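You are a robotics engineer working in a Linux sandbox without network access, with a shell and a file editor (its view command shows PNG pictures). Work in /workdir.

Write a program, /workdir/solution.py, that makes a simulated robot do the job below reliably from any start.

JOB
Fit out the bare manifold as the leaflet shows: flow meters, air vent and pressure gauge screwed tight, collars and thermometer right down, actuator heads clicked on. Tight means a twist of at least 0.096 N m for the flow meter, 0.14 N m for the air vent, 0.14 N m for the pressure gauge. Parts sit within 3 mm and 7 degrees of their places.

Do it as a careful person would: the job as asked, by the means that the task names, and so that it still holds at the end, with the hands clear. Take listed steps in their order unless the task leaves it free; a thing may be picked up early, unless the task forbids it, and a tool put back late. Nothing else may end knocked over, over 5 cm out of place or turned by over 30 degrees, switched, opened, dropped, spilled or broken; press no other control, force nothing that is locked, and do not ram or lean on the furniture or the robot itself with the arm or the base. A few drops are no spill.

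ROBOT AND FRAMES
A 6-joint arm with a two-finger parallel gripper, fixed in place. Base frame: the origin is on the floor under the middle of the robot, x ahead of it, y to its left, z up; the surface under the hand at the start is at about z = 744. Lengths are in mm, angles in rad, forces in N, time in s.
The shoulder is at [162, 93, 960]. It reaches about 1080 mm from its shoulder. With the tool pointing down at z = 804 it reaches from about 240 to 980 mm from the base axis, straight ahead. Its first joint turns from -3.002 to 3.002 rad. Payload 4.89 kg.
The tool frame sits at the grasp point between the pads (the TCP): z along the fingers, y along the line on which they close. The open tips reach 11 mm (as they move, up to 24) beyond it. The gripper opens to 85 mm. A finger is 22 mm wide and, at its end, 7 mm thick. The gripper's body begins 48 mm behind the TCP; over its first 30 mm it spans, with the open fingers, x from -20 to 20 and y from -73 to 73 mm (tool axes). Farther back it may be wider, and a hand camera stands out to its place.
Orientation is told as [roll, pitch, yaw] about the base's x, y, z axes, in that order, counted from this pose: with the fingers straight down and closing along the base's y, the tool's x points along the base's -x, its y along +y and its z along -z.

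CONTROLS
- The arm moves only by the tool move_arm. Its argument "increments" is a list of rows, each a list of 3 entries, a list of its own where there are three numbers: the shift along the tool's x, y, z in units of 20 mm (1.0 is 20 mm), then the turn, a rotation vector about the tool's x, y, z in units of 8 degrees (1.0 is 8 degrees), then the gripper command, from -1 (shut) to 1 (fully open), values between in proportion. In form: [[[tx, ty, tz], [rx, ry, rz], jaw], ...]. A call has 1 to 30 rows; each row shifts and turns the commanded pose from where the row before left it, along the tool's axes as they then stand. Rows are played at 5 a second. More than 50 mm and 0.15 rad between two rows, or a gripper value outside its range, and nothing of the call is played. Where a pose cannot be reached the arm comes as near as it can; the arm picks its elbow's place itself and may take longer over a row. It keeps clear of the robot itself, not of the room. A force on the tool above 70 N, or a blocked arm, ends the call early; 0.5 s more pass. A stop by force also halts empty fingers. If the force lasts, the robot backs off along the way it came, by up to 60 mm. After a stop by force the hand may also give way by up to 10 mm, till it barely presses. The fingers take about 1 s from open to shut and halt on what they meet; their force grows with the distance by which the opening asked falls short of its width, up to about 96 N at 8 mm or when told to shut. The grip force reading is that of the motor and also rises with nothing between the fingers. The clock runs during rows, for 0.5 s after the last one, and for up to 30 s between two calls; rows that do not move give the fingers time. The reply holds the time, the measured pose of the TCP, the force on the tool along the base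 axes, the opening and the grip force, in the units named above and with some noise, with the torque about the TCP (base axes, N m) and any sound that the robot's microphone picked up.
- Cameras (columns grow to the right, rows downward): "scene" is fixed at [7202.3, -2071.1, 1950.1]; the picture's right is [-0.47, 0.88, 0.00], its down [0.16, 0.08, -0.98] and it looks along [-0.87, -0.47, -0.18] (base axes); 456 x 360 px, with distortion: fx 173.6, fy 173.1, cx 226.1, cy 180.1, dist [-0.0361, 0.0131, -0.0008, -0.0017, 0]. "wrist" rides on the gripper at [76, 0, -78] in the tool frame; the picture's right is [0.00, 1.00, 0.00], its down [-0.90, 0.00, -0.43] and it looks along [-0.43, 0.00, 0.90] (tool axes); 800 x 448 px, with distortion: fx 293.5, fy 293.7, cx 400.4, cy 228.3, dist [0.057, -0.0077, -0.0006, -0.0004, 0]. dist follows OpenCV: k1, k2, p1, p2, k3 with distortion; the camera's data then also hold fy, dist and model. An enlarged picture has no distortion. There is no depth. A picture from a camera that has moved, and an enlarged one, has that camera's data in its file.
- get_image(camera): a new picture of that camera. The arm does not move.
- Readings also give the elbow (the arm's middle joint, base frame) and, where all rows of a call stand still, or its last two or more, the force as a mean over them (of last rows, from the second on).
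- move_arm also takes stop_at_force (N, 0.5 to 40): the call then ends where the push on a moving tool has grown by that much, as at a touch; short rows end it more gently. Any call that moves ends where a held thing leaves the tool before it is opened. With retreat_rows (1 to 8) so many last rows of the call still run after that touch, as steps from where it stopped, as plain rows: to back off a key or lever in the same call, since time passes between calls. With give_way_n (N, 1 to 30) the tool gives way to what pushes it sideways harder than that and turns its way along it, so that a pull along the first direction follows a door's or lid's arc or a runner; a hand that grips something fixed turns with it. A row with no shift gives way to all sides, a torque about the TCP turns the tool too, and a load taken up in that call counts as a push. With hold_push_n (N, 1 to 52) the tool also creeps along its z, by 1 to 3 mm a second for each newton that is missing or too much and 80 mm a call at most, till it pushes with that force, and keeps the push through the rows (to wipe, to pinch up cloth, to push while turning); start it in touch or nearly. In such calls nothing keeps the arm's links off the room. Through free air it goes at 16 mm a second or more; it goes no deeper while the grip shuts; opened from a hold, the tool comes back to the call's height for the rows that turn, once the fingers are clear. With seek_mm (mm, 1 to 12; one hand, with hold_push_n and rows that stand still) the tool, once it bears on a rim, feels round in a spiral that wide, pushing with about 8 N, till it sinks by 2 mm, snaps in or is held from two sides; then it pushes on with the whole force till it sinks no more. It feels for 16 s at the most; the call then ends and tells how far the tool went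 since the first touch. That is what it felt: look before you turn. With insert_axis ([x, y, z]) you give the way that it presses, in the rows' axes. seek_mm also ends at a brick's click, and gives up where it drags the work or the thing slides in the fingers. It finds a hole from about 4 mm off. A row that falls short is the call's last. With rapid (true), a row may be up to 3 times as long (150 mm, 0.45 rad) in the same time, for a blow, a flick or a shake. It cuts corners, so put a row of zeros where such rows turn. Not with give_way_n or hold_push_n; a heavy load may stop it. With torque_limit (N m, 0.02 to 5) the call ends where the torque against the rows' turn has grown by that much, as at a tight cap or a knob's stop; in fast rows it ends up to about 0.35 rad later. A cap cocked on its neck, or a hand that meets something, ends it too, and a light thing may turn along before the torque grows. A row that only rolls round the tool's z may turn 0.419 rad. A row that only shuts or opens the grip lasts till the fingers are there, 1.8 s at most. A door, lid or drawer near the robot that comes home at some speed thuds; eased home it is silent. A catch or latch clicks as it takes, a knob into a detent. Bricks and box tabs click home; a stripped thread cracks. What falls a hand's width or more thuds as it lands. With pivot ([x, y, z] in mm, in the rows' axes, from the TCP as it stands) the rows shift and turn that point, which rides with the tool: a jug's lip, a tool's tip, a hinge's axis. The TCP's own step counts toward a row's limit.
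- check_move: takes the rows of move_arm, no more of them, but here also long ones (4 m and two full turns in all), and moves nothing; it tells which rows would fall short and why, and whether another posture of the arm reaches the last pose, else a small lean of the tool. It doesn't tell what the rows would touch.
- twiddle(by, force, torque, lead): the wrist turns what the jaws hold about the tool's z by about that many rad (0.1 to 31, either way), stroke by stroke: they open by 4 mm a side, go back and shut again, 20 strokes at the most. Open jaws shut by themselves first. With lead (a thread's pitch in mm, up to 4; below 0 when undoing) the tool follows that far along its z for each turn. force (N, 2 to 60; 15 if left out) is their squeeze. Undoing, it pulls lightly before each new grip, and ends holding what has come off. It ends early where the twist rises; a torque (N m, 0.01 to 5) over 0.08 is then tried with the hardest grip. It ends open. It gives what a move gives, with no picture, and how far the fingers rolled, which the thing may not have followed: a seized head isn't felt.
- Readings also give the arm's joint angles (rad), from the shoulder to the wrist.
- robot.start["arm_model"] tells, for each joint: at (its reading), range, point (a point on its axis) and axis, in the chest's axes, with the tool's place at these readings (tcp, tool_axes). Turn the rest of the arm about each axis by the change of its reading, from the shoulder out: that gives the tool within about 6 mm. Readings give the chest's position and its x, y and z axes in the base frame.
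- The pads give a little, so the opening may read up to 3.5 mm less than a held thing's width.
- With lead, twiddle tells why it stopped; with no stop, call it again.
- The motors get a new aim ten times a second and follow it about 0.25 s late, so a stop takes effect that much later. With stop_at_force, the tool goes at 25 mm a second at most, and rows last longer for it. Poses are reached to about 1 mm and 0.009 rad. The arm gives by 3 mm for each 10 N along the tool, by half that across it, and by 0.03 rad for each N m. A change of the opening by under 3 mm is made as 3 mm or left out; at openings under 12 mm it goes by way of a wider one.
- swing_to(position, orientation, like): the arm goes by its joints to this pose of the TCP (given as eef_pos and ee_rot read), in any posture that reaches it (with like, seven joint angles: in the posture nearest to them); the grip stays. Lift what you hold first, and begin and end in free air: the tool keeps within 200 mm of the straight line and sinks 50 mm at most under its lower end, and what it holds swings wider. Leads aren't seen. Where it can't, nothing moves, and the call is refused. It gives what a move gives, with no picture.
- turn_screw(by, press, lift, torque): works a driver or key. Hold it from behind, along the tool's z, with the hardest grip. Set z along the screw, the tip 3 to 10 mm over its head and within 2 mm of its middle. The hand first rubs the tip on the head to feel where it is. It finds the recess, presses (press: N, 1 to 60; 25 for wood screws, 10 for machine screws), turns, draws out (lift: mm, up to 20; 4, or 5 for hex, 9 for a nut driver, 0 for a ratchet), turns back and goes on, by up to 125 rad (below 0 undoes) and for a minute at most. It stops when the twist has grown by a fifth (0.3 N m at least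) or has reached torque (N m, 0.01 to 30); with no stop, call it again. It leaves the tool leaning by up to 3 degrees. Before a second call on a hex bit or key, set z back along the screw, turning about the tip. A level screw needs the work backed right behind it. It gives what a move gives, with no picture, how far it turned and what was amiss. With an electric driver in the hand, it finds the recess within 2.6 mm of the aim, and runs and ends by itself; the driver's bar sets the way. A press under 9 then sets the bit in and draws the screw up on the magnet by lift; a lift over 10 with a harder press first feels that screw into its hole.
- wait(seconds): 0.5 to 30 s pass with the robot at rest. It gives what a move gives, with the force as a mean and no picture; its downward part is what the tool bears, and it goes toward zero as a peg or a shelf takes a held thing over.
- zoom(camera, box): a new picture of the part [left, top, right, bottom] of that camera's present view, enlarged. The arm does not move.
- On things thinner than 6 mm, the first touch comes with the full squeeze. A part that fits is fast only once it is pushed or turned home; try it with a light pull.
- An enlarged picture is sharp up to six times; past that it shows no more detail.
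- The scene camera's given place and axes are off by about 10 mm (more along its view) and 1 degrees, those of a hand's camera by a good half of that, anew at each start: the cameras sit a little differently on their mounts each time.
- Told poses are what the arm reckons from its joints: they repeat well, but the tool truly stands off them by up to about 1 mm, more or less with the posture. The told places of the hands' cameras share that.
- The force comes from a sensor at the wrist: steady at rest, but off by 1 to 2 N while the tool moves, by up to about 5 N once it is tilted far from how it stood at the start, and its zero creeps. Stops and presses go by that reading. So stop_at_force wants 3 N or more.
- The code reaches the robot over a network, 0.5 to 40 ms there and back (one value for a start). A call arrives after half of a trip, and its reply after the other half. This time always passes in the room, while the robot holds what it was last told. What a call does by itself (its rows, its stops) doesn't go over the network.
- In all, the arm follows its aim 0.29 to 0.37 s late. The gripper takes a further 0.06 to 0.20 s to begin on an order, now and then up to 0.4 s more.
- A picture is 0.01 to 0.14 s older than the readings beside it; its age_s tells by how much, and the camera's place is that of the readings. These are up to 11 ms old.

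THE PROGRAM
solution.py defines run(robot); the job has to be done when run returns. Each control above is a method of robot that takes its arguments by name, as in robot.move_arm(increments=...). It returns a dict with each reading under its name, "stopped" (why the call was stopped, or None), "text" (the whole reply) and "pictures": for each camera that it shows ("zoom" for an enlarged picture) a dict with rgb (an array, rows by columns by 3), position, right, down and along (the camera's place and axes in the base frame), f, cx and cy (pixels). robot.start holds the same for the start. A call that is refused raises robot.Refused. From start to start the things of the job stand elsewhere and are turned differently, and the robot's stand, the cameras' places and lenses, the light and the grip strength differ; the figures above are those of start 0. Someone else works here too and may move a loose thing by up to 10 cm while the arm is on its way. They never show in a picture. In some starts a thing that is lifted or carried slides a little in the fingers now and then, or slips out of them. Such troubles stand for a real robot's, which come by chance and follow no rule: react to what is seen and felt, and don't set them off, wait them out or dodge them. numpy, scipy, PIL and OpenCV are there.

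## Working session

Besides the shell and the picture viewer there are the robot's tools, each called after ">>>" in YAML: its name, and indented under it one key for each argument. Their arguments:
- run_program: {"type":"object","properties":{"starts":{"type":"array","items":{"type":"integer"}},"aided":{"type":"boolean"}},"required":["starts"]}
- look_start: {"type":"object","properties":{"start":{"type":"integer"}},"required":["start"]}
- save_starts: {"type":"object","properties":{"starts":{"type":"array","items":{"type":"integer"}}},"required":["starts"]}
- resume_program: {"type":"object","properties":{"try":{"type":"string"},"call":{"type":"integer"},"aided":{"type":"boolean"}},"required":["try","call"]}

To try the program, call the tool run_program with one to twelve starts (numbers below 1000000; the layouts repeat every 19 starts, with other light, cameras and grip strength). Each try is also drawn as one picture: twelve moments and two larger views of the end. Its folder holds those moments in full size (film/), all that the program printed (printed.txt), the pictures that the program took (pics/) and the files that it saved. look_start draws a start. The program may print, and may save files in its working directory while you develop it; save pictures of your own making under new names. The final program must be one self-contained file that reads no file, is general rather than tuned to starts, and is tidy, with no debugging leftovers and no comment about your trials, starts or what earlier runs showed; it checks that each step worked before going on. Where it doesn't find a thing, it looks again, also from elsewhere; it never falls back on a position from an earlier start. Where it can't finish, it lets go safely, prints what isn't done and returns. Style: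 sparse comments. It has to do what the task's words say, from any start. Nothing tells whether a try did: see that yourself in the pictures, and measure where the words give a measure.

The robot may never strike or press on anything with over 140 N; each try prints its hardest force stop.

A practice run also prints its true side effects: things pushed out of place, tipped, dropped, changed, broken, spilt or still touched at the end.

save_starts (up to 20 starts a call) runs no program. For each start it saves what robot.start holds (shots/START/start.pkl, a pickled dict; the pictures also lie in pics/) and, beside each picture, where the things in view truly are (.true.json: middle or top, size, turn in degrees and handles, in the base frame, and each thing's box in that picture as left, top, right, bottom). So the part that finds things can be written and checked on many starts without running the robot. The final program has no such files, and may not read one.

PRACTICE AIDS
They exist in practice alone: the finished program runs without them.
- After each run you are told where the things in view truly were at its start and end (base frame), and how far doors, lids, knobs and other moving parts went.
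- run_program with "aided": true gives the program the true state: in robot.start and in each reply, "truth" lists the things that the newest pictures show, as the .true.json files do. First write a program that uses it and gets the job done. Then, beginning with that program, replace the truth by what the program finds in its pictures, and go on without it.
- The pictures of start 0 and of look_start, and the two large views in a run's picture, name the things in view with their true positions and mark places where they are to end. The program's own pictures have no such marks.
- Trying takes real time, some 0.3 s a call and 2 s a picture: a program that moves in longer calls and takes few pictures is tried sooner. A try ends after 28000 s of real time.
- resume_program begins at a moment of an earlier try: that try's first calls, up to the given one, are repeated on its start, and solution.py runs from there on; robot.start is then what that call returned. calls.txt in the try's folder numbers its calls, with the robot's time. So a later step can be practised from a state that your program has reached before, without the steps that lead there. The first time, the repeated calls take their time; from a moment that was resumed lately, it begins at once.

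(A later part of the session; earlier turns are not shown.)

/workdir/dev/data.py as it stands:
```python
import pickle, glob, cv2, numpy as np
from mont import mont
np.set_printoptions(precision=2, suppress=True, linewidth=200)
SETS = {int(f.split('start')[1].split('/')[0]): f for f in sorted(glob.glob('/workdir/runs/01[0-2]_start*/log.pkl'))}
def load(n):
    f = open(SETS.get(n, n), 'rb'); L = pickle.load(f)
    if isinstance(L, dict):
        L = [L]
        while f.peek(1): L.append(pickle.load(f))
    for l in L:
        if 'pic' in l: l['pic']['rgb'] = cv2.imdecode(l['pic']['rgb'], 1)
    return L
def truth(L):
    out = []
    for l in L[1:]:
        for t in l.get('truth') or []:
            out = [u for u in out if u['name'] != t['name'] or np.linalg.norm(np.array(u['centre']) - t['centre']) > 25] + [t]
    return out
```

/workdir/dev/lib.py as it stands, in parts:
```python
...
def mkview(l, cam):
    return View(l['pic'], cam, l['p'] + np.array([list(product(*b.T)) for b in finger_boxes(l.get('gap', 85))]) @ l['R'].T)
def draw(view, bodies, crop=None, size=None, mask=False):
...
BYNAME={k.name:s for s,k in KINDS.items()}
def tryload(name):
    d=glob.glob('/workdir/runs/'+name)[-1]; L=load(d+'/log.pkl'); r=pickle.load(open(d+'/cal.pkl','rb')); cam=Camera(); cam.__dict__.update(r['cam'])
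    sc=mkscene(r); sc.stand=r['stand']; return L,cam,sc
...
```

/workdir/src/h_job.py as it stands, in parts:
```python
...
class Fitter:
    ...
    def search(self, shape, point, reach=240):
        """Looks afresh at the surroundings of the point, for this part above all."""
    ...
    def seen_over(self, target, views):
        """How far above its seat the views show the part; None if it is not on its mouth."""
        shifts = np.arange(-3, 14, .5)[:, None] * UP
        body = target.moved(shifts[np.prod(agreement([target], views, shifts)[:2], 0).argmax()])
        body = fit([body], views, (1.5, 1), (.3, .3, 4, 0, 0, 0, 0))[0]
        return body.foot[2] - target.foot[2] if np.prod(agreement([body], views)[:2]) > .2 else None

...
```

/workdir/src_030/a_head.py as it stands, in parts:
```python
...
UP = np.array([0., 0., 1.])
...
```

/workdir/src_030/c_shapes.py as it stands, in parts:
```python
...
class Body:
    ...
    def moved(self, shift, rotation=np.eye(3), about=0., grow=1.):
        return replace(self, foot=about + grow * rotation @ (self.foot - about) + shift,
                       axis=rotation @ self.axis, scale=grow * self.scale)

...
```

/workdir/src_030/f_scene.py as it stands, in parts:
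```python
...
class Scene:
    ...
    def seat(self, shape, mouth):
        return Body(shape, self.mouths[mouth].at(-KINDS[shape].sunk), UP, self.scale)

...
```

```bash
cd /workdir && for s in 122 125; do grep -E "stroke|fit_part" runs/032_start$s/log.txt | head -30 | awk '{printf "%s %s | ", $4,$5}'; echo; done; ./lg 032_start122 84 96; ./lg 032_start125 92 104;  ./lg 032_start125 312 335; cat dev/slips.py
```

```text
fit_part [flow | stroke 0.03 | stroke 0.05 | stroke 0.83 | fit_part [flow | stroke 0.04 | stroke -0.01 | stroke -0.02 | stroke 0.03 | stroke 0.01 | stroke 0.00 | stroke 0.04 | stroke 0.07 | stroke 0.55 | fit_part [flow | stroke 0.02 | stroke 0.01 | stroke 0.02 | stroke 0.00 | stroke 0.02 | stroke 0.02 | stroke 0.01 | stroke 0.60 | fit_part [collar | fit_part [collar | fit_part [collar | fit_part [air | stroke -0.03 | stroke 0.09 | stroke 0.58 | 
fit_part [flow | stroke 0.03 | stroke -0.01 | stroke 0.04 | stroke 0.45 | fit_part [flow | stroke 0.04 | stroke 0.03 | stroke 0.00 | stroke 0.04 | stroke 0.03 | stroke 0.02 | stroke 0.02 | stroke -0.01 | stroke 0.00 | stroke 0.20 | fit_part [flow | stroke 0.01 | stroke 0.04 | stroke 0.00 | stroke 0.04 | stroke 0.04 | stroke 0.03 | stroke 0.01 | stroke 0.02 | stroke 0.02 | stroke 0.23 | fit_part [collar | fit_part [collar | fit_part [collar | 
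 84 123.5 mv 1 [542.6, -365.5, 888.7] q6 2.79 F [-3.6 -0.7 0.4] Tz -0.01 gap 33.6 0
 85 125.2 mv 14 [541.0, -365.5, 888.6] q6 -2.79 F [-3.5 -0.8 0. ] Tz -0.02 gap 33.6 0
 86 128.7 mv 2 [541.0, -365.6, 888.6] q6 -2.79 F [-4. -0.9 0.3] Tz -0.02 gap 33.6 0
 87 129.8 mv 1 [542.5, -365.3, 888.8] q6 -2.79 F [0.2 0. 0.4] Tz -0.02 gap 20.3 82
 88 131.5 mv 14 torque=0.12 [542.1, -365.1, 887.5] q6 2.79 F [-0.8 3.1 3.4] Tz 0.03 gap 20.3 82
 88 136.2 < stroke 0.05
 89 136.2 mv 1 [541.3, -365.8, 886.5] q6 2.79 F [-3.9 -0.8 0.2] Tz 0.01 gap 33.6 0
 90 137.5 mv 14 [541.5, -365.8, 886.5] q6 -2.80 F [-3.5 -1.1 -0.2] Tz -0.01 gap 33.6 0
 91 141.0 mv 2 [541.5, -365.7, 886.6] q6 -2.79 F [-3.8 -1.3 0.2] Tz -0.01 gap 33.6 0
 92 142.1 mv 1 [542.5, -365.2, 886.6] q6 -2.79 F [-1.2 0. -0.2] Tz 0.01 gap 20.0 82
 93 143.6 mv 9 torque=0.12 [542.5, -365.2, 886.2] q6 0.54 F [0.4 0.4 0.2] Tz 0.03 gap 20.0 82
 94 146.1 mv 19 torque=0.12 [542.5, -365.2, 886.0] q6 1.63 F [-1.9 -0.5 -0.4] Tz -0.17 gap 20.0 82 SIR 11: TORQUE
 95 148.8 mv 1 [542.5, -365.2, 886.0] q6 1.66 F [-2.5 -1.1 0.1] Tz 0.15 gap 20.0 82
 96 149.7 mv 1 [542.5, -365.2, 886.0] q6 1.71 F [-2.7 -1.5 0.4] Tz 0.15 gap 20.0 82
 92 132.4 mv 14 [587.0, -476.6, 899.2] q6 -2.79 F [-3.7 -0.7 0.3] Tz 0.0 gap 35.2 0
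 93 135.8 mv 2 [586.7, -476.1, 899.4] q6 -2.79 F [-3.4 0.1 -0.1] Tz -0.01 gap 35.2 0
 94 136.8 mv 1 [588.0, -475.7, 899.4] q6 -2.79 F [-1. 0.3 -0.1] Tz 0.02 gap 21.6 50
 95 138.3 mv 14 torque=0.12 [588.2, -475.4, 898.2] q6 2.80 F [0.6 -0.5 0.6] Tz 0.01 gap 21.6 48
 95 141.7 < stroke -0.01
 96 141.7 mv 1 [587.1, -476.0, 898.2] q6 2.79 F [-1.6 -0.7 0.2] Tz 0.0 gap 35.2 0
 97 142.8 mv 14 [587.0, -476.2, 898.2] q6 -2.80 F [-2.1 -0.6 0.2] Tz 0.0 gap 35.2 0
 98 146.2 mv 2 [586.9, -476.3, 898.1] q6 -2.80 F [-2. -0.5 0.1] Tz 0.0 gap 35.2 0
 99 147.2 mv 1 [588.0, -475.8, 898.2] q6 -2.79 F [-2. -0.7 0.5] Tz -0.01 gap 21.6 49
 100 148.7 mv 9 torque=0.12 [587.9, -474.7, 897.3] q6 0.53 F [1.3 3. 0.1] Tz 0.03 gap 21.6 48
 101 151.1 mv 19 torque=0.12 [588.1, -475.4, 896.8] q6 2.80 F [2. 2. -0.2] Tz 0.03 gap 21.6 49
 101 155.5 < stroke 0.04
 102 155.5 mv 1 [587.3, -475.9, 897.0] q6 2.79 F [-0.6 -0.2 -0.1] Tz 0.0 gap 35.2 0
 103 156.8 mv 14 [587.3, -475.8, 897.2] q6 -2.79 F [0.3 0. -0.3] Tz 0.0 gap 35.2 0
 104 160.2 mv 2 [587.3, -475.7, 897.2] q6 -2.79 F [0. 0.2 -0.5] Tz 0.0 gap 35.2 0
 313 471.2 mv 16 [686.6, -125.0, 903.8] q6 0.43 F [-0.8 0.6 0.4] Tz 0.03 gap 40.0 0
 315 476.2 pic 37
 317 476.2 mv 11 [720.3, -110.2, 898.9] q6 -0.77 F [-0.2 0.5 -0.5] Tz -0.01 gap 40.0 0
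 319 480.1 pic 38
 319 480.1 < inspect [<collar [686.7 -126. 745.5] lean 0 az -84 s0.72 err [-0.3 -1. -0.5] tilt 0> [V37 V38]]
 319 480.1 > pick 
 321 480.1 mv 8 [686.3, -126.2, 819.3] q6 0.03 F [0.3 0.2 0. ] Tz 0.0 gap 48.0 0
 323 486.1 pic 39
 324 486.1 mv 15 stop_a=7 [686.7, -126.3, 765.1] q6 0.03 F [-0.3 0.5 0.4] Tz 0.01 gap 48.0 0
 325 489.8 mv 1 [686.6, -126.4, 765.2] q6 0.03 F [0.1 0.6 0.1] Tz 0.01 gap 0.0 37
 325 491.3 !! pick the part has left the fingers
 325 491.3 > recover 
 327 492.3 mv 1 [686.5, -126.4, 765.2] q6 0.03 F [0. 0.5 0. ] Tz 0.02 gap 8.0 0
 329 493.5 mv 8 [686.5, -126.1, 830.1] q6 0.03 F [-0.4 0.2 0. ] Tz -0.01 gap 8.0 0
 329 495.8 > search [collar [686.5 -126.4 765.1]]
 330 495.8 mv 1 [686.5, -126.1, 830.1] q6 0.03 F [-0.3 0.6 0.3] Tz 0.0 gap 85.2 0
 332 497.8 mv 8 [670.4, -75.9, 1016.6] q6 0.97 F [-1. -0.4 -0.2] Tz 0.04 gap 85.2 0
 334 501.1 pic 40
import re,glob,sys,numpy as np
np.set_printoptions(precision=1,suppress=True)
vec=lambda s:np.array(re.split('[ ,]+',s.strip()),float)
rows=[]
for f in sorted(glob.glob('/workdir/runs/0*/log.txt')):
    run=f.split('/')[3]
    if int(run[:3])<14: continue
    Ls=open(f).read().split('\n'); body=None
    for i,l in enumerate(Ls):
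        m=re.search(r'inspect \[<(\w+) \[(.*?)\] lean (\d+) az (\S+)',l)
        if m: body=m; st=0; continue
        if body and 'stop_a=7' in l and st==0:
            g=re.search(r'mv 1 \[(.*?)\].*gap (\S+) (\d+)',Ls[i+1]); st=1
            if not g or float(g[2])<3 or int(g[3])<5: continue
            t0=float(Ls[i+2].split()[1]); out=''
            for k in Ls[i+2:]:
                if 'left the tool' in k and ' mv ' in k: out='SLIP %s call+%d t+%.0f'%(re.search(r'row \d+',k)[0],int(k.split()[0])-int(Ls[i+1].split()[0]),float(k.split()[1])-t0); break
                if '> enter' in k or 'TD' in k or 'DROP' in k or 'stop_a=4' in k: out='td' if 'TD' in k or 'DROP' in k else 'ok'; break
            rows.append((run,int(l.split()[0]),body[1],int(body[3]),vec(g[1])-vec(body[2]),float(g[2]),int(g[3]),out))
from collections import Counter
print(Counter((r[2],r[7][:4]) for r in rows))
for r in rows:
    if 'SLIP' in r[7]: print(*r, 'dist %.1f'%np.linalg.norm(r[4]))
d=[np.linalg.norm(r[4]) for r in rows if r[2]=='head' and r[7]=='ok']; print(np.percentile(d,[5,25,50,75,95]))
```

```bash
cd /workdir && python dev/slips.py; sed -n '664,725p' runs/031_start123/calls.txt | grep -v check_move | tr '\n' ';'; python - <<'E'
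import json
for n in (637,680,723,766,807):
    j=json.load(open('/workdir/runs/031_start123/pics/%d_zoom.json'%n)); print(n,{k:j[k] for k in j if k in('position','along','right')})
E
```

```text
Counter({('meter', 'ok'): 282, ('head', 'ok'): 273, ('collar', 'ok'): 253, ('thermometer', 'ok'): 105, ('vent', 'ok'): 93, ('gauge', 'ok'): 90, ('meter', 'td'): 26, ('head', 'td'): 17, ('vent', 'td'): 15, ('head', 'SLIP'): 14, ('collar', 'td'): 14, ('thermometer', 'td'): 14, ('gauge', 'td'): 13, ('collar', 'SLIP'): 4, ('meter', 'SLIP'): 3, ('vent', 'SLIP'): 2})
014_start53 293 collar 0 [ 0.  -0.2 20. ] 32.3 30 SLIP row 19 call+3 t+2 dist 20.0
014_start55 333 collar 0 [ 0.   0.  19.9] 31.9 22 SLIP row 6 call+1 t+0 dist 19.9
017_start53 578 head 90 [5.8 1.9 4.7] 42.2 61 SLIP row 11 call+3 t+2 dist 7.7
019_start56 978 head 180 [ 7.2 -6.9  8. ] 38.4 82 SLIP row 28 call+3 t+2 dist 12.8
019_start56 1019 head 90 [-10.6   1.2   8.3] 38.4 89 SLIP row 16 call+3 t+2 dist 13.5
024_start38 204 meter 95 [-20.9   4.4  18.1] 36.1 49 SLIP row 17 call+5 t+9 dist 28.0
024_start43 991 head 90 [6.1 2.4 5.2] 40.5 55 SLIP row 6 call+1 t+0 dist 8.4
024_start56 974 head 89 [ 8.6 -3.8 10.5] 38.4 88 SLIP row 5 call+1 t+0 dist 14.1
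024_start59 1069 head 0 [-0.3 -0.1 16.8] 39.8 20 SLIP row 9 call+3 t+2 dist 16.8
025_start70 512 head 89 [5.8 0.8 5.4] 38.4 33 SLIP row 6 call+1 t+0 dist 8.0
025_start71 689 head 92 [7.4 6.6 9.2] 42.8 38 SLIP row 6 call+1 t+0 dist 13.5
025_start72 520 head 89 [-4.5 -3.7  4.4] 42.2 75 SLIP row 7 call+3 t+2 dist 7.3
025_start78 572 head 0 [-0.5 -0.9 16.1] 39.7 25 SLIP row 6 call+1 t+0 dist 16.1
025_start79 132 meter 0 [ 0.7  0.  11.2] 21.6 55 SLIP row 12 call+3 t+2 dist 11.2
028_start81 336 collar 0 [-0.3  0.  18.7] 30.4 24 SLIP row 6 call+1 t+0 dist 18.7
028_start82 271 collar 0 [ 0.3 -0.4 20.2] 32.4 65 SLIP row 10 call+3 t+2 dist 20.2
029_start100 546 head 90 [-4.5 -4.4  5.1] 40.5 87 SLIP row 11 call+3 t+2 dist 8.1
029_start99 448 vent 85 [-0.6 12.7  7.3] 35.0 94 SLIP row 6 call+1 t+0 dist 14.7
029_start99 488 vent 88 [-1.8 13.4  9.7] 35.0 94 SLIP row 5 call+1 t+0 dist 16.6
029_start99 688 head 91 [ 4.5 11.2  9.8] 42.6 88 SLIP row 6 call+1 t+0 dist 15.5
030_start112 193 meter 0 [-0.2 -0.6 11.1] 21.4 38 SLIP row 18 call+3 t+2 dist 11.1
032_start116 579 head 0 [-0.6  0.1 16.8] 39.6 30 SLIP row 5 call+3 t+2 dist 16.8
032_start123 574 head 90 [ 0.2 -0.1  8. ] 38.0 34 SLIP row 4 call+3 t+2 dist 8.0
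[ 7.2  8.4 13.3 16.1 17.2]
664 1007.7 s move_arm;665 1008.7 s wait;666 1008.8 s zoom;668 1012.3 s move_arm;669 1013.4 s wait;670 1013.4 s zoom;671 1017.1 s move_arm;672 1019.4 s move_arm;673 1021.3 s move_arm;675 1022.7 s move_arm;676 1023.7 s wait;677 1025.0 s move_arm;679 1027.4 s move_arm;680 1029.3 s move_arm;682 1033.3 s move_arm;683 1034.3 s wait;684 1034.3 s get_image;686 1037.3 s move_arm;687 1038.3 s wait;688 1038.3 s get_image;690 1041.3 s move_arm;691 1042.3 s wait;692 1042.3 s get_image;694 1045.1 s move_arm;695 1046.1 s wait;696 1046.2 s get_image;698 1047.7 s move_arm;699 1048.8 s wait;700 1048.8 s get_image;702 1054.7 s move_arm;703 1055.8 s wait;704 1055.8 s zoom;706 1058.8 s move_arm;707 1059.8 s wait;708 1059.8 s zoom;710 1064.2 s move_arm;711 1065.3 s wait;712 1065.3 s zoom;713 1069.0 s move_arm;714 1071.1 s move_arm;715 1073.1 s move_arm;716 1074.1 s wait;717 1075.2 s move_arm;719 1077.6 s move_arm;720 1079.5 s move_arm;722 1084.5 s move_arm;723 1085.5 s wait;724 1085.5 s get_image;637 {'position': [292.8, -570.7, 920.0], 'right': [0.5379, -0.843, -0.0006], 'along': [0.3585, 0.2294, -0.9049]}
680 {'position': [401.3, -540.3, 925.9], 'right': [0.2978, 0.9547, -0.0029], 'along': [-0.372, 0.1133, -0.9212]}
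723 {'position': [350.2, -525.3, 935.8], 'right': [0.2968, 0.955, -0.0006], 'along': [-0.0539, 0.0161, -0.9984]}
766 {'position': [395.4, -582.0, 922.4], 'right': [0.2788, 0.925, 0.2583], 'along': [-0.3134, 0.3418, -0.886]}
807 {'position': [360.6, -497.7, 925.7], 'right': [0.5461, 0.8377, -0.002], 'along': [-0.3171, 0.2045, -0.9261]}
```

```bash
cd /workdir && ./lg 032_start123 190 262 | head -80; cat dev/so.py; cat dev/lib.py
```

```text
 191 289.5 mv 8 [797.7, -258.7, 869.3] q6 0.07 F [-0.7 -0.2 0. ] Tz -0.01 gap 40.5 0
 193 296.3 pic 28
 194 296.3 mv 15 stop_a=7 [797.9, -258.7, 815.4] q6 0.07 F [-1.4 -0.2 0.1] Tz 0.0 gap 40.5 0
 195 300.0 mv 1 [797.9, -258.6, 815.4] q6 0.07 F [-1.3 0.2 -0.1] Tz -0.01 gap 19.1 35
 196 302.0 mv 6 [797.4, -258.5, 854.7] q6 0.07 F [-1.3 -0.3 -1.2] Tz -0.02 gap 19.1 35
 196 303.9 < pick True
 196 303.9 > bring 
 198 303.9 mv 28 [619.2, -475.1, 916.5] q6 -2.62 F [-1.7 -0.7 -0.1] Tz 0.01 gap 19.1 35
 200 311.3 pic 29
 200 311.3 < find_in_hand <meter [619.7 -477. 902.6] lean 2 az -74 s0.52 err [0.7 -1. 1.6] tilt 0>
 200 311.3 > enter 
 201 311.3 mv 15 stop_a=5 [619.7, -476.1, 901.1] q6 -2.62 F [0.1 0.4 0.6] Tz 0.0 gap 19.1 35 SIR 11: FORCE
 202 314.2 mv 3 [619.7, -476.1, 901.1] q6 -2.62 F [0. 0.9 4.4] Tz 0.0 gap 19.1 35
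 203 315.6 mv 2 [619.7, -476.0, 901.1] q6 -2.62 F [1.3 -1. 8.2] Tz 0.0 gap 19.1 35
 204 316.7 mv 4 hold_p=9 seek_m=2 [619.7, -476.0, 900.7] q6 -2.60 F [1. -1.4 7.3] Tz 0.0 gap 19.1 34 the tool went since the first touch: [0.0, 0.1, -0.4]
 205 333.6 mv 7 stop_a=5 [619.6, -475.9, 900.7] q6 -2.62 F [2.1 -2.8 0.2] Tz -0.01 gap 19.1 34 SIR 4: FORCE
 206 334.9 mv 3 [619.7, -476.0, 900.7] q6 -2.61 F [1.4 -1.5 6. ] Tz -0.02 gap 19.1 35
 207 336.2 mv 2 [619.7, -476.0, 900.7] q6 -2.61 F [1.1 -1.3 8. ] Tz -0.01 gap 19.1 35
 208 337.4 mv 4 hold_p=9 seek_m=4 [619.5, -475.9, 900.7] q6 -2.62 F [0.6 -0.3 0.7] Tz -0.02 gap 19.1 35 the tool went since the first touch: [-0.1, 0.1, -0.2] SIR 4: it s
 209 342.5 mv 7 stop_a=5 [619.5, -475.9, 900.7] q6 -2.62 F [0.3 -0.3 0.5] Tz -0.02 gap 19.1 35 SIR 4: FORCE
 210 343.8 mv 3 [619.5, -475.9, 900.7] q6 -2.62 F [-0.2 1.1 6.5] Tz -0.02 gap 19.1 35
 211 345.2 mv 2 [619.5, -475.9, 900.7] q6 -2.62 F [-1. 1.4 8.2] Tz -0.03 gap 19.1 35
 212 346.3 mv 4 hold_p=9 seek_m=4 [619.2, -475.6, 900.5] q6 -2.61 F [0.7 -0.2 1.3] Tz 0.0 gap 19.1 35 the tool went since the first touch: [-0.2, 0.4, -0.2] SIR 4: it san
 212 351.9 !! enter the part does not go in
 212 351.9 > recover 
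 214 352.9 mv 5 [619.4, -475.7, 924.9] q6 -2.61 F [-0.5 0.2 -0.6] Tz -0.02 gap 19.1 35
 214 354.6 > bring 
 216 354.6 mv 2 [619.5, -476.0, 915.5] q6 -2.62 F [-0.1 0.4 -0.7] Tz -0.01 gap 19.1 35
 218 356.8 pic 30
 218 356.8 < find_in_hand <meter [620. -477.2 901.6] lean 3 az -84 s0.46 err [-0. -1.2 1.6] tilt 1>
 218 356.8 > enter 
 219 356.8 mv 15 stop_a=5 [619.6, -476.0, 900.6] q6 -2.62 F [0.4 -0.4 1.8] Tz -0.01 gap 19.1 35 SIR 10: FORCE
 220 359.7 mv 2 [619.6, -476.0, 900.6] q6 -2.62 F [-0.2 0.4 5.5] Tz -0.01 gap 19.1 35
 221 360.8 mv 2 [619.6, -476.0, 900.6] q6 -2.62 F [-0.6 0.7 7.5] Tz 0.0 gap 19.1 35
 222 361.9 mv 4 hold_p=9 seek_m=2 [619.6, -475.9, 900.3] q6 -2.60 F [0.7 -4.6 6.4] Tz 0.02 gap 19.1 35 the tool went since the first touch: [0.0, 0.2, -0.3]
 223 378.8 mv 7 stop_a=5 [619.6, -475.9, 900.4] q6 -2.61 F [1.2 -3.2 1.1] Tz 0.02 gap 19.1 35 SIR 3: FORCE
 224 379.9 mv 3 [619.7, -475.9, 900.3] q6 -2.62 F [-1.4 -2.9 5.4] Tz -0.02 gap 19.1 35
 225 381.2 mv 2 [619.6, -475.9, 900.3] q6 -2.62 F [0.3 -1.3 9.1] Tz -0.03 gap 19.1 35
 226 382.4 mv 4 hold_p=9 seek_m=4 [619.5, -475.8, 900.2] q6 -2.62 F [0.4 -0.1 1. ] Tz 0.0 gap 19.1 35 the tool went since the first touch: [-0.2, 0.1, -0.2] SIR 4: it san
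 227 387.8 mv 7 stop_a=5 [619.5, -475.8, 900.2] q6 -2.62 F [-0.4 0.2 1.1] Tz -0.01 gap 19.1 35 SIR 4: FORCE
 228 389.1 mv 3 [619.5, -475.8, 900.2] q6 -2.62 F [-0.8 1. 4.7] Tz -0.01 gap 19.1 35
 229 390.4 mv 2 [619.5, -475.8, 900.1] q6 -2.62 F [-1.3 2. 8.7] Tz -0.01 gap 19.1 35
 230 391.6 mv 4 hold_p=9 seek_m=4 [619.4, -475.5, 900.2] q6 -2.62 F [1.8 -1.1 1.7] Tz 0.0 gap 19.1 35 the tool went since the first touch: [-0.1, 0.1, -0.1] SIR 4: it san
 230 396.5 !! enter the part does not go in
 230 396.5 > recover 
 232 397.5 mv 5 [619.2, -475.5, 925.0] q6 -2.62 F [0.2 0.1 -0.1] Tz -0.02 gap 19.1 36
 232 399.2 > lay_down 
 234 399.2 mv 30 [490.1, -640.9, 938.0] q6 -0.20 F [0.4 0.5 2.1] Tz 0.01 gap 19.1 35
 235 406.3 mv 17 [438.6, -705.7, 832.1] q6 0.76 F [-0.1 0.7 3. ] Tz -0.05 gap 19.1 35
 236 410.4 mv 30 stop_a=4 [439.1, -706.4, 782.5] q6 0.76 F [-0.6 0.3 3.5] Tz -0.05 gap 19.1 35 SIR 28: FORCE
 237 416.6 mv 1 [439.1, -706.3, 782.5] q6 0.76 F [-0.3 0.6 3.6] Tz -0.04 gap 31.5 0
 239 417.9 mv 8 [391.7, -736.1, 814.7] q6 0.69 F [0.4 1.1 3.1] Tz -0.06 gap 31.3 0
 241 420.2 mv 17 [448.6, -699.9, 930.0] q6 0.46 F [-0.2 1.2 0.2] Tz -0.03 gap 31.3 0
 243 425.4 pic 31
 245 425.4 mv 11 [481.4, -716.6, 925.5] q6 -0.74 F [0.3 0.8 1. ] Tz 0.0 gap 31.3 0
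 247 429.5 pic 32
 247 429.5 < inspect [<meter [435.1 -700.8 758.7] lean 97 az -141 s0.54 err [0.1 0.2 -1.3] tilt 95> [V31 V32]]
 247 429.5 > pick 
 249 429.5 mv 21 [404.8, -724.9, 806.3] q6 0.73 F [0.1 0.1 3.3] Tz 0.04 gap 40.5 0
 251 437.7 pic 33
 252 437.7 mv 15 stop_a=7 [438.8, -697.9, 773.1] q6 0.79 F [-0.4 -1. 3.2] Tz 0.08 gap 40.5 0
 253 441.5 mv 1 [438.7, -698.0, 773.1] q6 0.79 F [0. -0.4 3.5] Tz 0.07 gap 26.9 35
 254 442.8 mv 6 [439.0, -697.6, 813.2] q6 0.79 F [0.2 -0.5 1.6] Tz 0.07 gap 26.9 34
 254 444.7 < pick True
 254 444.7 > bring 
 256 444.7 mv 25 [612.1, -465.0, 897.2] q6 0.03 F [-0.3 3. 0.8] Tz -0.22 gap 26.9 35
 258 451.5 pic 34
 258 451.5 < find_in_hand <meter [618.9 -474.8 903.3] lean 1 az -62 s0.45 err [-1.1 0.2 -0.7] tilt 1>
 260 451.5 mv 2 [612.1, -466.1, 897.3] q6 0.03 F [-0.5 3.2 0.1] Tz -0.23 gap 26.9 35
 262 454.1 pic 35
 262 454.1 < find_in_hand <meter [619.4 -475.8 903.5] lean 0 az -90 s0.42 err [-0.6 0.2 -0.5] tilt 2>
 262 454.1 > enter 
import re,glob,numpy as np
from collections import defaultdict
D=defaultdict(list)
for f in sorted(glob.glob('/workdir/runs/0*/log.txt')):
    run=f.split('/')[3]
    if int(run[:3])<17: continue
    for l in open(f):
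        m=re.search(r'> fit_part \[(.*) \d\]',l)
        if m: part=m[1].split()[-1]; fin=None
        m=re.search(r'< finish (\w+)',l)
        if m: fin=m[1]; k=0
        if '> recover' in l: fin=None
        m=re.search(r'< seen_over (\S+)',l)
        if m and fin:
            D[part,fin,k].append((99 if m[1]=='None' else float(m[1]),run[:3]+run[-2:])); k+=1
for k,v in sorted(D.items()):
    v.sort(); x=np.array([a for a,_ in v]); print(k,len(v),np.percentile(x,[0,10,50,90]).round(1),v[-5:] if k[1]=='True' else v[:3])
import glob
import os

from data import *
exec(compile(''.join(open(f).read() for f in sorted(glob.glob('/workdir/src/[a-y]_*.py'))), '/tmp/all.py', 'exec'))
open('/tmp/all.py','w').write(''.join(open(f).read() for f in sorted(glob.glob('/workdir/src/[a-y]_*.py'))))
def mkview(l, cam):
    return View(l['pic'], cam, l['p'] + np.array([list(product(*b.T)) for b in finger_boxes(l.get('gap', 85))]) @ l['R'].T)
def draw(view, bodies, crop=None, size=None, mask=False):
    im = view.rgb.copy()
    if mask: im[view.blind > 0, 1] = 160
    M = np.float32([[1, 0, 0], [0, 1, 0]])
    if crop is not None:
        c = view.project(crop[0]); k = size / 2 / (crop[1] * view.focal[0] / length(crop[0] - view.place))
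        M = np.float32([[-k, 0, size / 2 + k * c[0]], [0, -k, size / 2 + k * c[1]]])
        im = cv2.warpAffine(im, M, (size, size), flags=cv2.INTER_CUBIC)
    for b in bodies:
        P, T, w = b.seen_from(view)[:3]
        for q, ww in zip(view.project(P) @ M[:, :2].T + M[:, 2], w):
            cv2.circle(im, tuple(np.round(q * 8).astype(int)), 5, (0, 255, 255) if ww > .45 else (255, 0, 255), -1, cv2.LINE_AA, 3)
    return im
NAMES={'flow meter':METER,'locking collar':COLLAR,'air vent':VENT,'pressure gauge':GAUGE,'dial thermometer':THERMOMETER,'actuator head':HEAD}
SHORT={METER:'M',COLLAR:'C',VENT:'V',GAUGE:'G',THERMOMETER:'T',HEAD:'H'}
def setup(n):
    L=load(n); r=pickle.load(open('/workdir/dev/cal.pkl','rb'))[n]; cam=Camera(); cam.__dict__.update(r['cam']); return L,cam,r
def mkscene(r):
    return Scene([Body(sh,r['o']+r['s']*r['A']@pl,UP,r['s']) for sh,*pl in MOUTHS])

BYNAME={k.name:s for s,k in KINDS.items()}
def tryload(name):
    d=glob.glob('/workdir/runs/'+name)[-1]; L=load(d+'/log.pkl'); r=pickle.load(open(d+'/cal.pkl','rb')); cam=Camera(); cam.__dict__.update(r['cam'])
    sc=mkscene(r); sc.stand=r['stand']; return L,cam,sc
def heldbody(l,s):
    n,f,a=l['held']; return Pose(l['p'],l['R']).carries(Body(BYNAME[n],f,a,s))
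def handset(kind=None):
    for name,i,l,c,s in pickle.load(open('/workdir/dev/hand.pkl','rb')):
        if kind in (None,BYNAME[l['held'][0]]):
            cam=Camera(); cam.__dict__.update(c); l['pic']['rgb']=cv2.imdecode(l['pic']['rgb'],1)
            yield name[-2:]+':%d'%i,mkview(l,cam),heldbody(l,s),l['R']
STEPS=[(s,i) for s,k in KINDS.items() for i in k.mouths]
def logged(run,call):
    out=[]
    for line in open(glob.glob('/workdir/runs/'+run)[-1]+'/log.txt'):
        m=re.match(r' *(\d+) +[\d.]+ +<(\w+) \[(.*?)\] lean (\S+) az (\S+) s(\S+)',line)
        if m and call is None: call=int(m[1])
        if m and int(m[1])==call and m.groups()[1:] not in out: out.append(m.groups()[1:])
    return out
def tobody(g,s):
    sh=[k for k in KINDS if KINDS[k].name.endswith(g[0])][0]; ax=heading(float(g[3])*DEG,float(g[2])*DEG)
    return Body(sh,np.array(g[1].split(),float)-ax*s*sh.height/2,ax,s,float(g[4].strip('>')))
def withblocks(run):
    L,cam,sc=tryload(run); sc.admit([tobody(g,sc.scale) for g in logged(run,None)]); return L,cam,sc
def handset2():
    return pickle.load(open('/workdir/dev/hand2.pkl','rb'))
def handcase(c):
    name,i,l,cd,s=c; cam=Camera(); cam.__dict__.update(cd); pic=dict(l['pic']); pic['rgb']=cv2.imdecode(pic['rgb'],1)
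    fingers=l['p']+np.array([list(product(*b.T)) for b in finger_boxes(l['gap'])])@l['R'].T
    return name[:3]+'_'+name[9:]+':%d'%i,View(pic,cam,np.array([*fingers,*l['screens']])),heldbody(l,s),l['R']
```

```bash
cd /workdir && grep -A3 "> enter" runs/032_start123/log.txt | head -30 | cut -c1-150; grep -E "^ 20[48] " runs/032_start123/log.txt | cut -c100-420; grep -E "stop_a=7" runs/032_start123/log.txt | head -3 | cut -c1-100; grep find_in_hand runs/032_start123/log.txt | head -6; python dev/so.py; grep -c "does not go in" runs/02[89]*/log.txt runs/03*/log.txt | grep -v ":0"
```

```text
  77  110.4 > enter 
  78  110.4       mv 15 stop_a=5 [694.5, -405.6, 897.9] q6 -2.79 F [ 0.1 -0.4  1.9] Tz 0.01 gap 19.6 34 stopped in row 14: FORCE
  79  114.1       mv 1 [694.5, -405.6, 897.9] q6 -2.79 F [0.3 0.1 1.4] Tz 0.0 gap 32.4 0
  80  115.4       mv 1 [694.5, -405.6, 897.9] q6 -2.79 F [-0.1  0.   1.2] Tz 0.01 gap 32.4 0
--
 125  194.1 > enter 
 126  194.1       mv 15 stop_a=5 [657.2, -441.1, 896.3] q6 -2.62 F [0.3 0.1 2.2] Tz 0.01 gap 19.6 35 stopped in row 13: FORCE
 127  197.4       mv 1 [657.2, -441.1, 896.3] q6 -2.62 F [0.5 0.  2. ] Tz 0.01 gap 32.4 0
 128  198.7       mv 1 [657.2, -441.1, 896.4] q6 -2.62 F [0.4 0.1 1.9] Tz 0.01 gap 32.4 0
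--
 200  311.3 > enter 
 201  311.3       mv 15 stop_a=5 [619.7, -476.1, 901.1] q6 -2.62 F [0.1 0.4 0.6] Tz 0.0 gap 19.1 35 stopped in row 11: FORCE
 202  314.2       mv 3 [619.7, -476.1, 901.1] q6 -2.62 F [0.  0.9 4.4] Tz 0.0 gap 19.1 35
 203  315.6       mv 2 [619.7, -476.0, 901.1] q6 -2.62 F [ 1.3 -1.   8.2] Tz 0.0 gap 19.1 35
--
 218  356.8 > enter 
 219  356.8       mv 15 stop_a=5 [619.6, -476.0, 900.6] q6 -2.62 F [ 0.4 -0.4  1.8] Tz -0.01 gap 19.1 35 stopped in row 10: FORCE
 220  359.7       mv 2 [619.6, -476.0, 900.6] q6 -2.62 F [-0.2  0.4  5.5] Tz -0.01 gap 19.1 35
 221  360.8       mv 2 [619.6, -476.0, 900.6] q6 -2.62 F [-0.6  0.7  7.5] Tz 0.0 gap 19.1 35
--
 262  454.1 > enter 
 263  454.1       mv 15 stop_a=5 [611.9, -465.7, 882.3] q6 0.03 F [-0.4  0.6  0.7] Tz -0.26 gap 26.9 35 stopped in row 11: FORCE
 264  457.1       mv 2 [611.9, -465.8, 882.4] q6 0.03 F [-2.1  2.5  4.5] Tz -0.2 gap 26.9 35
 265  458.2       mv 2 [611.9, -465.7, 882.3] q6 0.03 F [-2.3  3.1  6.1] Tz -0.24 gap 26.9 35
--
 351  600.2 > enter 
 352  600.2       mv 14 stop_a=5 [693.8, -404.8, 910.2] q6 0.32 F [ 0.4 -0.3  0.3] Tz -0.08 gap 29.2 35
 353  604.1       mv 11 stop_a=5 [694.1, -405.2, 895.0] q6 0.32 F [-0.1 -1.   2.7] Tz -0.04 gap 29.2 35
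 353  607.0 > push_home 
--
gap 19.1 34 the tool went since the first touch: [0.0, 0.1, -0.4]
2 gap 19.1 35 the tool went since the first touch: [-0.1, 0.1, -0.2] stopped in row 4: it sank and bears again, or is held from two sides
  71   95.9       mv 15 stop_a=7 [773.5, -199.9, 815.0] q6 0.06 F [0.6 0.1 0.6] Tz 0.01 gap 40.7 0
 119  180.4       mv 15 stop_a=7 [747.9, -141.5, 813.4] q6 0.06 F [ 0.2  1.4 -0.1] Tz 0.0 gap 40.5 0
 194  296.3       mv 15 stop_a=7 [797.9, -258.7, 815.4] q6 0.07 F [-1.4 -0.2  0.1] Tz 0.0 gap 40.5 0
  77  110.4 < find_in_hand <meter [ 695.3 -405.6  902.6] lean 1 az -78 s0.56 err [0.3 0.4 0.6] tilt 0> cpu 0.4
 125  194.1 < find_in_hand <meter [ 657.5 -440.7  902.8] lean 0 az -129 s0.51 err [ 0.5  0.3 -0.2] tilt 0> cpu 0.2
 200  311.3 < find_in_hand <meter [ 619.7 -477.   902.6] lean 2 az -74 s0.52 err [ 0.7 -1.   1.6] tilt 0> cpu 0.2
 218  356.8 < find_in_hand <meter [ 620.  -477.2  901.6] lean 3 az -84 s0.46 err [-0.  -1.2  1.6] tilt 1> cpu 0.2
 258  451.5 < find_in_hand <meter [ 618.9 -474.8  903.3] lean 1 az -62 s0.45 err [-1.1  0.2 -0.7] tilt 1> cpu 0.3
 262  454.1 < find_in_hand <meter [ 619.4 -475.8  903.5] lean 0 az -90 s0.42 err [-0.6  0.2 -0.5] tilt 2> cpu 0.2
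('collar', 'True', 0) 229 [-1.8 -0.8  0.2  1.2] [(2.7, '02994'), (3.3, '01753'), (99, '03002'), (99, '03002'), (99, '03002')]
('collar', 'True', 1) 8 [-1.3 -0.4  1.   2.5] [(0.83, '03002'), (1.16, '02993'), (1.84, '03009'), (2.45, '02994'), (2.6, '02991')]
('gauge', 'False', 0) 11 [-6.8 99.  99.  99. ] [(-6.79, '01944'), (99, '01944'), (99, '01944')]
('gauge', 'False', 1) 10 [-7.7 -6.6 -3.3 -2.2] [(-7.7, '01944'), (-6.5, '01944'), (-5.14, '01944')]
('gauge', 'True', 0) 77 [-2.1 -1.5 -0.7  0.1] [(0.56, '02995'), (0.78, '02993'), (1.24, '03013'), (1.47, '02857'), (1.69, '02557')]
('head', 'False', 0) 49 [0.3 2.8 5.  6.9] [(0.34, '02887'), (0.34, '02991'), (0.45, '02990')]
('head', 'False', 1) 1 [2.7 2.7 2.7 2.7] [(2.73, '03007')]
('head', 'True', 0) 223 [-0.9 -0.2  0.5  1.7] [(3.59, '02887'), (3.9, '02887'), (99, '01846'), (99, '02569'), (99, '02888')]
('head', 'True', 1) 16 [-1.1 -0.4  1.1  2.5] [(2.19, '03009'), (2.4, '02887'), (2.45, '02887'), (2.58, '02887'), (3.61, '03223')]
('meter', 'True', 0) 230 [-2.  -0.5  0.5  1.3] [(1.94, '02884'), (2.37, '02557'), (2.37, '02857'), (3.0, '02857'), (3.2, '02557')]
('meter', 'True', 1) 4 [0.2 0.2 0.4 0.5] [(0.18, '02557'), (0.34, '02557'), (0.52, '02857'), (0.54, '02857')]
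('thermometer', 'True', 0) 77 [-3.2 -1.1 -0.   0.6] [(0.78, '02886'), (0.97, '03008'), (1.0, '01850'), (1.45, '02572'), (1.86, '02569')]
('vent', 'True', 0) 78 [-1.4 -0.5  0.2  1. ] [(1.24, '03004'), (1.45, '02576'), (1.7, '02993'), (99, '02557'), (99, '02857')]
('vent', 'True', 1) 2 [-0.1 -0.1  0.1  0.2] [(-0.11, '02557'), (0.23, '02857')]
runs/032_start123/log.txt:2
```

```bash
cd /workdir/dev && cat > t25.py <<'E'
from lib import *
import sys
ims=[]
for f in sorted(glob.glob('/workdir/runs/0*/log.txt')):
    run=f.split('/')[3]
    if int(run[:3])<25: continue
    cases=[];pics=[]
    for l in open(f):
        m=re.search(r'> fit_part \[(.*) (\d)\]',l)
        if m: part=m; fin=None
        m=re.search(r'< finish (\w+)',l)
        if m: fin=m[1]; k=0; pics=[]; vals=[]
        m=re.search(r' pic (\d+)',l)
        if m: pics.append(int(m[1]))
        if '> recover' in l: fin=None
        m=re.search(r'< seen_over (\S+)',l)
        if m and fin=='True':
            k+=1; vals.append(m[1])
            if k==2: cases.append((part,list(pics),vals))
    if not cases or not os.path.exists(f[:-7]+'log.pkl'): continue
    L,cam,sc=tryload(run)
    for part,pics,vals in cases:
        t=sc.seat(BYNAME[part[1]],int(part[2])); V=[mkview(L[i],cam) for i in pics]
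        so=lambda vs: Fitter.seen_over(None,t,vs)
        r=lambda x: None if x is None else round(float(x),1)
        print(run,part[1],part[2],vals,'each',[r(so([v])) for v in V],'close',r(so(V[1:])),'all',r(so(V)))
        if run=='032_start123': ims.append(np.hstack([draw(v,[t.moved(.5*UP)],(t.middle,45),420) for v in V])); ims.append(np.hstack([draw(v,[t.moved(3.6*UP)],(t.middle,45),420) for v in V]))
cv2.imwrite('/tmp/a.png',np.vstack(ims)[...,::-1])
E
python t25.py
```

```text
025_start57 flow meter 1 ['2.37', '0.34'] each [2.4, 0.0, 2.8] close 0.3 all 1.4
025_start57 flow meter 2 ['3.20', '0.18'] each [3.2, -0.1, 1.4] close 0.2 all 1.5
025_start57 air vent 3 ['None', '-0.11'] each [None, -0.7, 1.9] close -0.1 all 0.3
025_start69 actuator head 8 ['None', '-1.10'] each [None, -1.5, 2.4] close -1.1 all -1.3
028_start57 flow meter 1 ['2.37', '0.52'] each [2.4, 0.3, 0.9] close 0.5 all 1.5
028_start57 flow meter 2 ['3.00', '0.54'] each [3.0, 0.4, 3.8] close 0.5 all 1.5
028_start57 air vent 3 ['None', '0.23'] each [None, -0.3, 2.0] close 0.2 all 0.6
028_start79 actuator head 7 ['2.19', '1.22'] each [2.2, 1.6, -0.1] close 1.2 all 1.8
028_start87 actuator head 8 ['3.90', '2.45'] each [3.9, 2.7, 6.9] close 2.5 all 2.9
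028_start87 actuator head 8 ['3.28', '2.40'] each [3.3, 2.6, 5.9] close 2.4 all 2.6
028_start87 actuator head 8 ['3.59', '2.58'] each [3.6, 2.8, 5.7] close 2.6 all 2.8
028_start87 actuator head 8 ['3.38', '1.86'] each [3.4, 2.0, 6.1] close 1.9 all 2.5
028_start88 actuator head 8 ['None', '0.13'] each [None, -0.1, -0.3] close 0.1 all 0.5
029_start91 collar 1 ['2.16', '2.60'] each [2.2, 2.8, 2.3] close 2.6 all 2.3
029_start93 collar 0 ['2.05', '1.16'] each [2.0, 1.3, 3.4] close 1.2 all 1.6
029_start94 collar 1 ['2.70', '2.45'] each [2.7, 3.1, 1.5] close 2.5 all 2.4
029_start99 actuator head 7 ['2.14', '-0.42'] each [2.1, -0.7, -2.0] close -0.4 all 0.4
029_start99 actuator head 6 ['2.21', '0.26'] each [2.2, 0.4, -0.7] close 0.3 all 1.4
030_start102 collar 0 ['None', '0.83'] each [None, None, 2.2] close 0.8 all 0.7
030_start102 collar 1 ['None', '0.56'] each [None, 0.2, 1.2] close 0.6 all 0.8
030_start102 collar 2 ['None', '-0.00'] each [None, -0.3, -1.0] close -0.0 all -0.2
030_start106 actuator head 7 ['2.69', '0.21'] each [2.7, 0.1, 3.4] close 0.2 all 1.1
030_start109 collar 0 ['2.09', '1.84'] each [2.1, 2.4, -0.6] close 1.8 all 1.8
030_start109 actuator head 7 ['2.81', '2.19'] each [2.8, 2.4, 3.7] close 2.2 all 2.3
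030_start112 actuator head 7 ['2.22', '1.31'] each [2.2, 1.9, 0.9] close 1.3 all 1.5
032_start122 actuator head 7 ['2.08', '-0.29'] each [2.1, -0.5, 0.2] close -0.3 all 1.0
032_start123 actuator head 8 ['2.60', '3.61'] each [2.6, 2.6, 10.0] close 3.6 all 2.4
```

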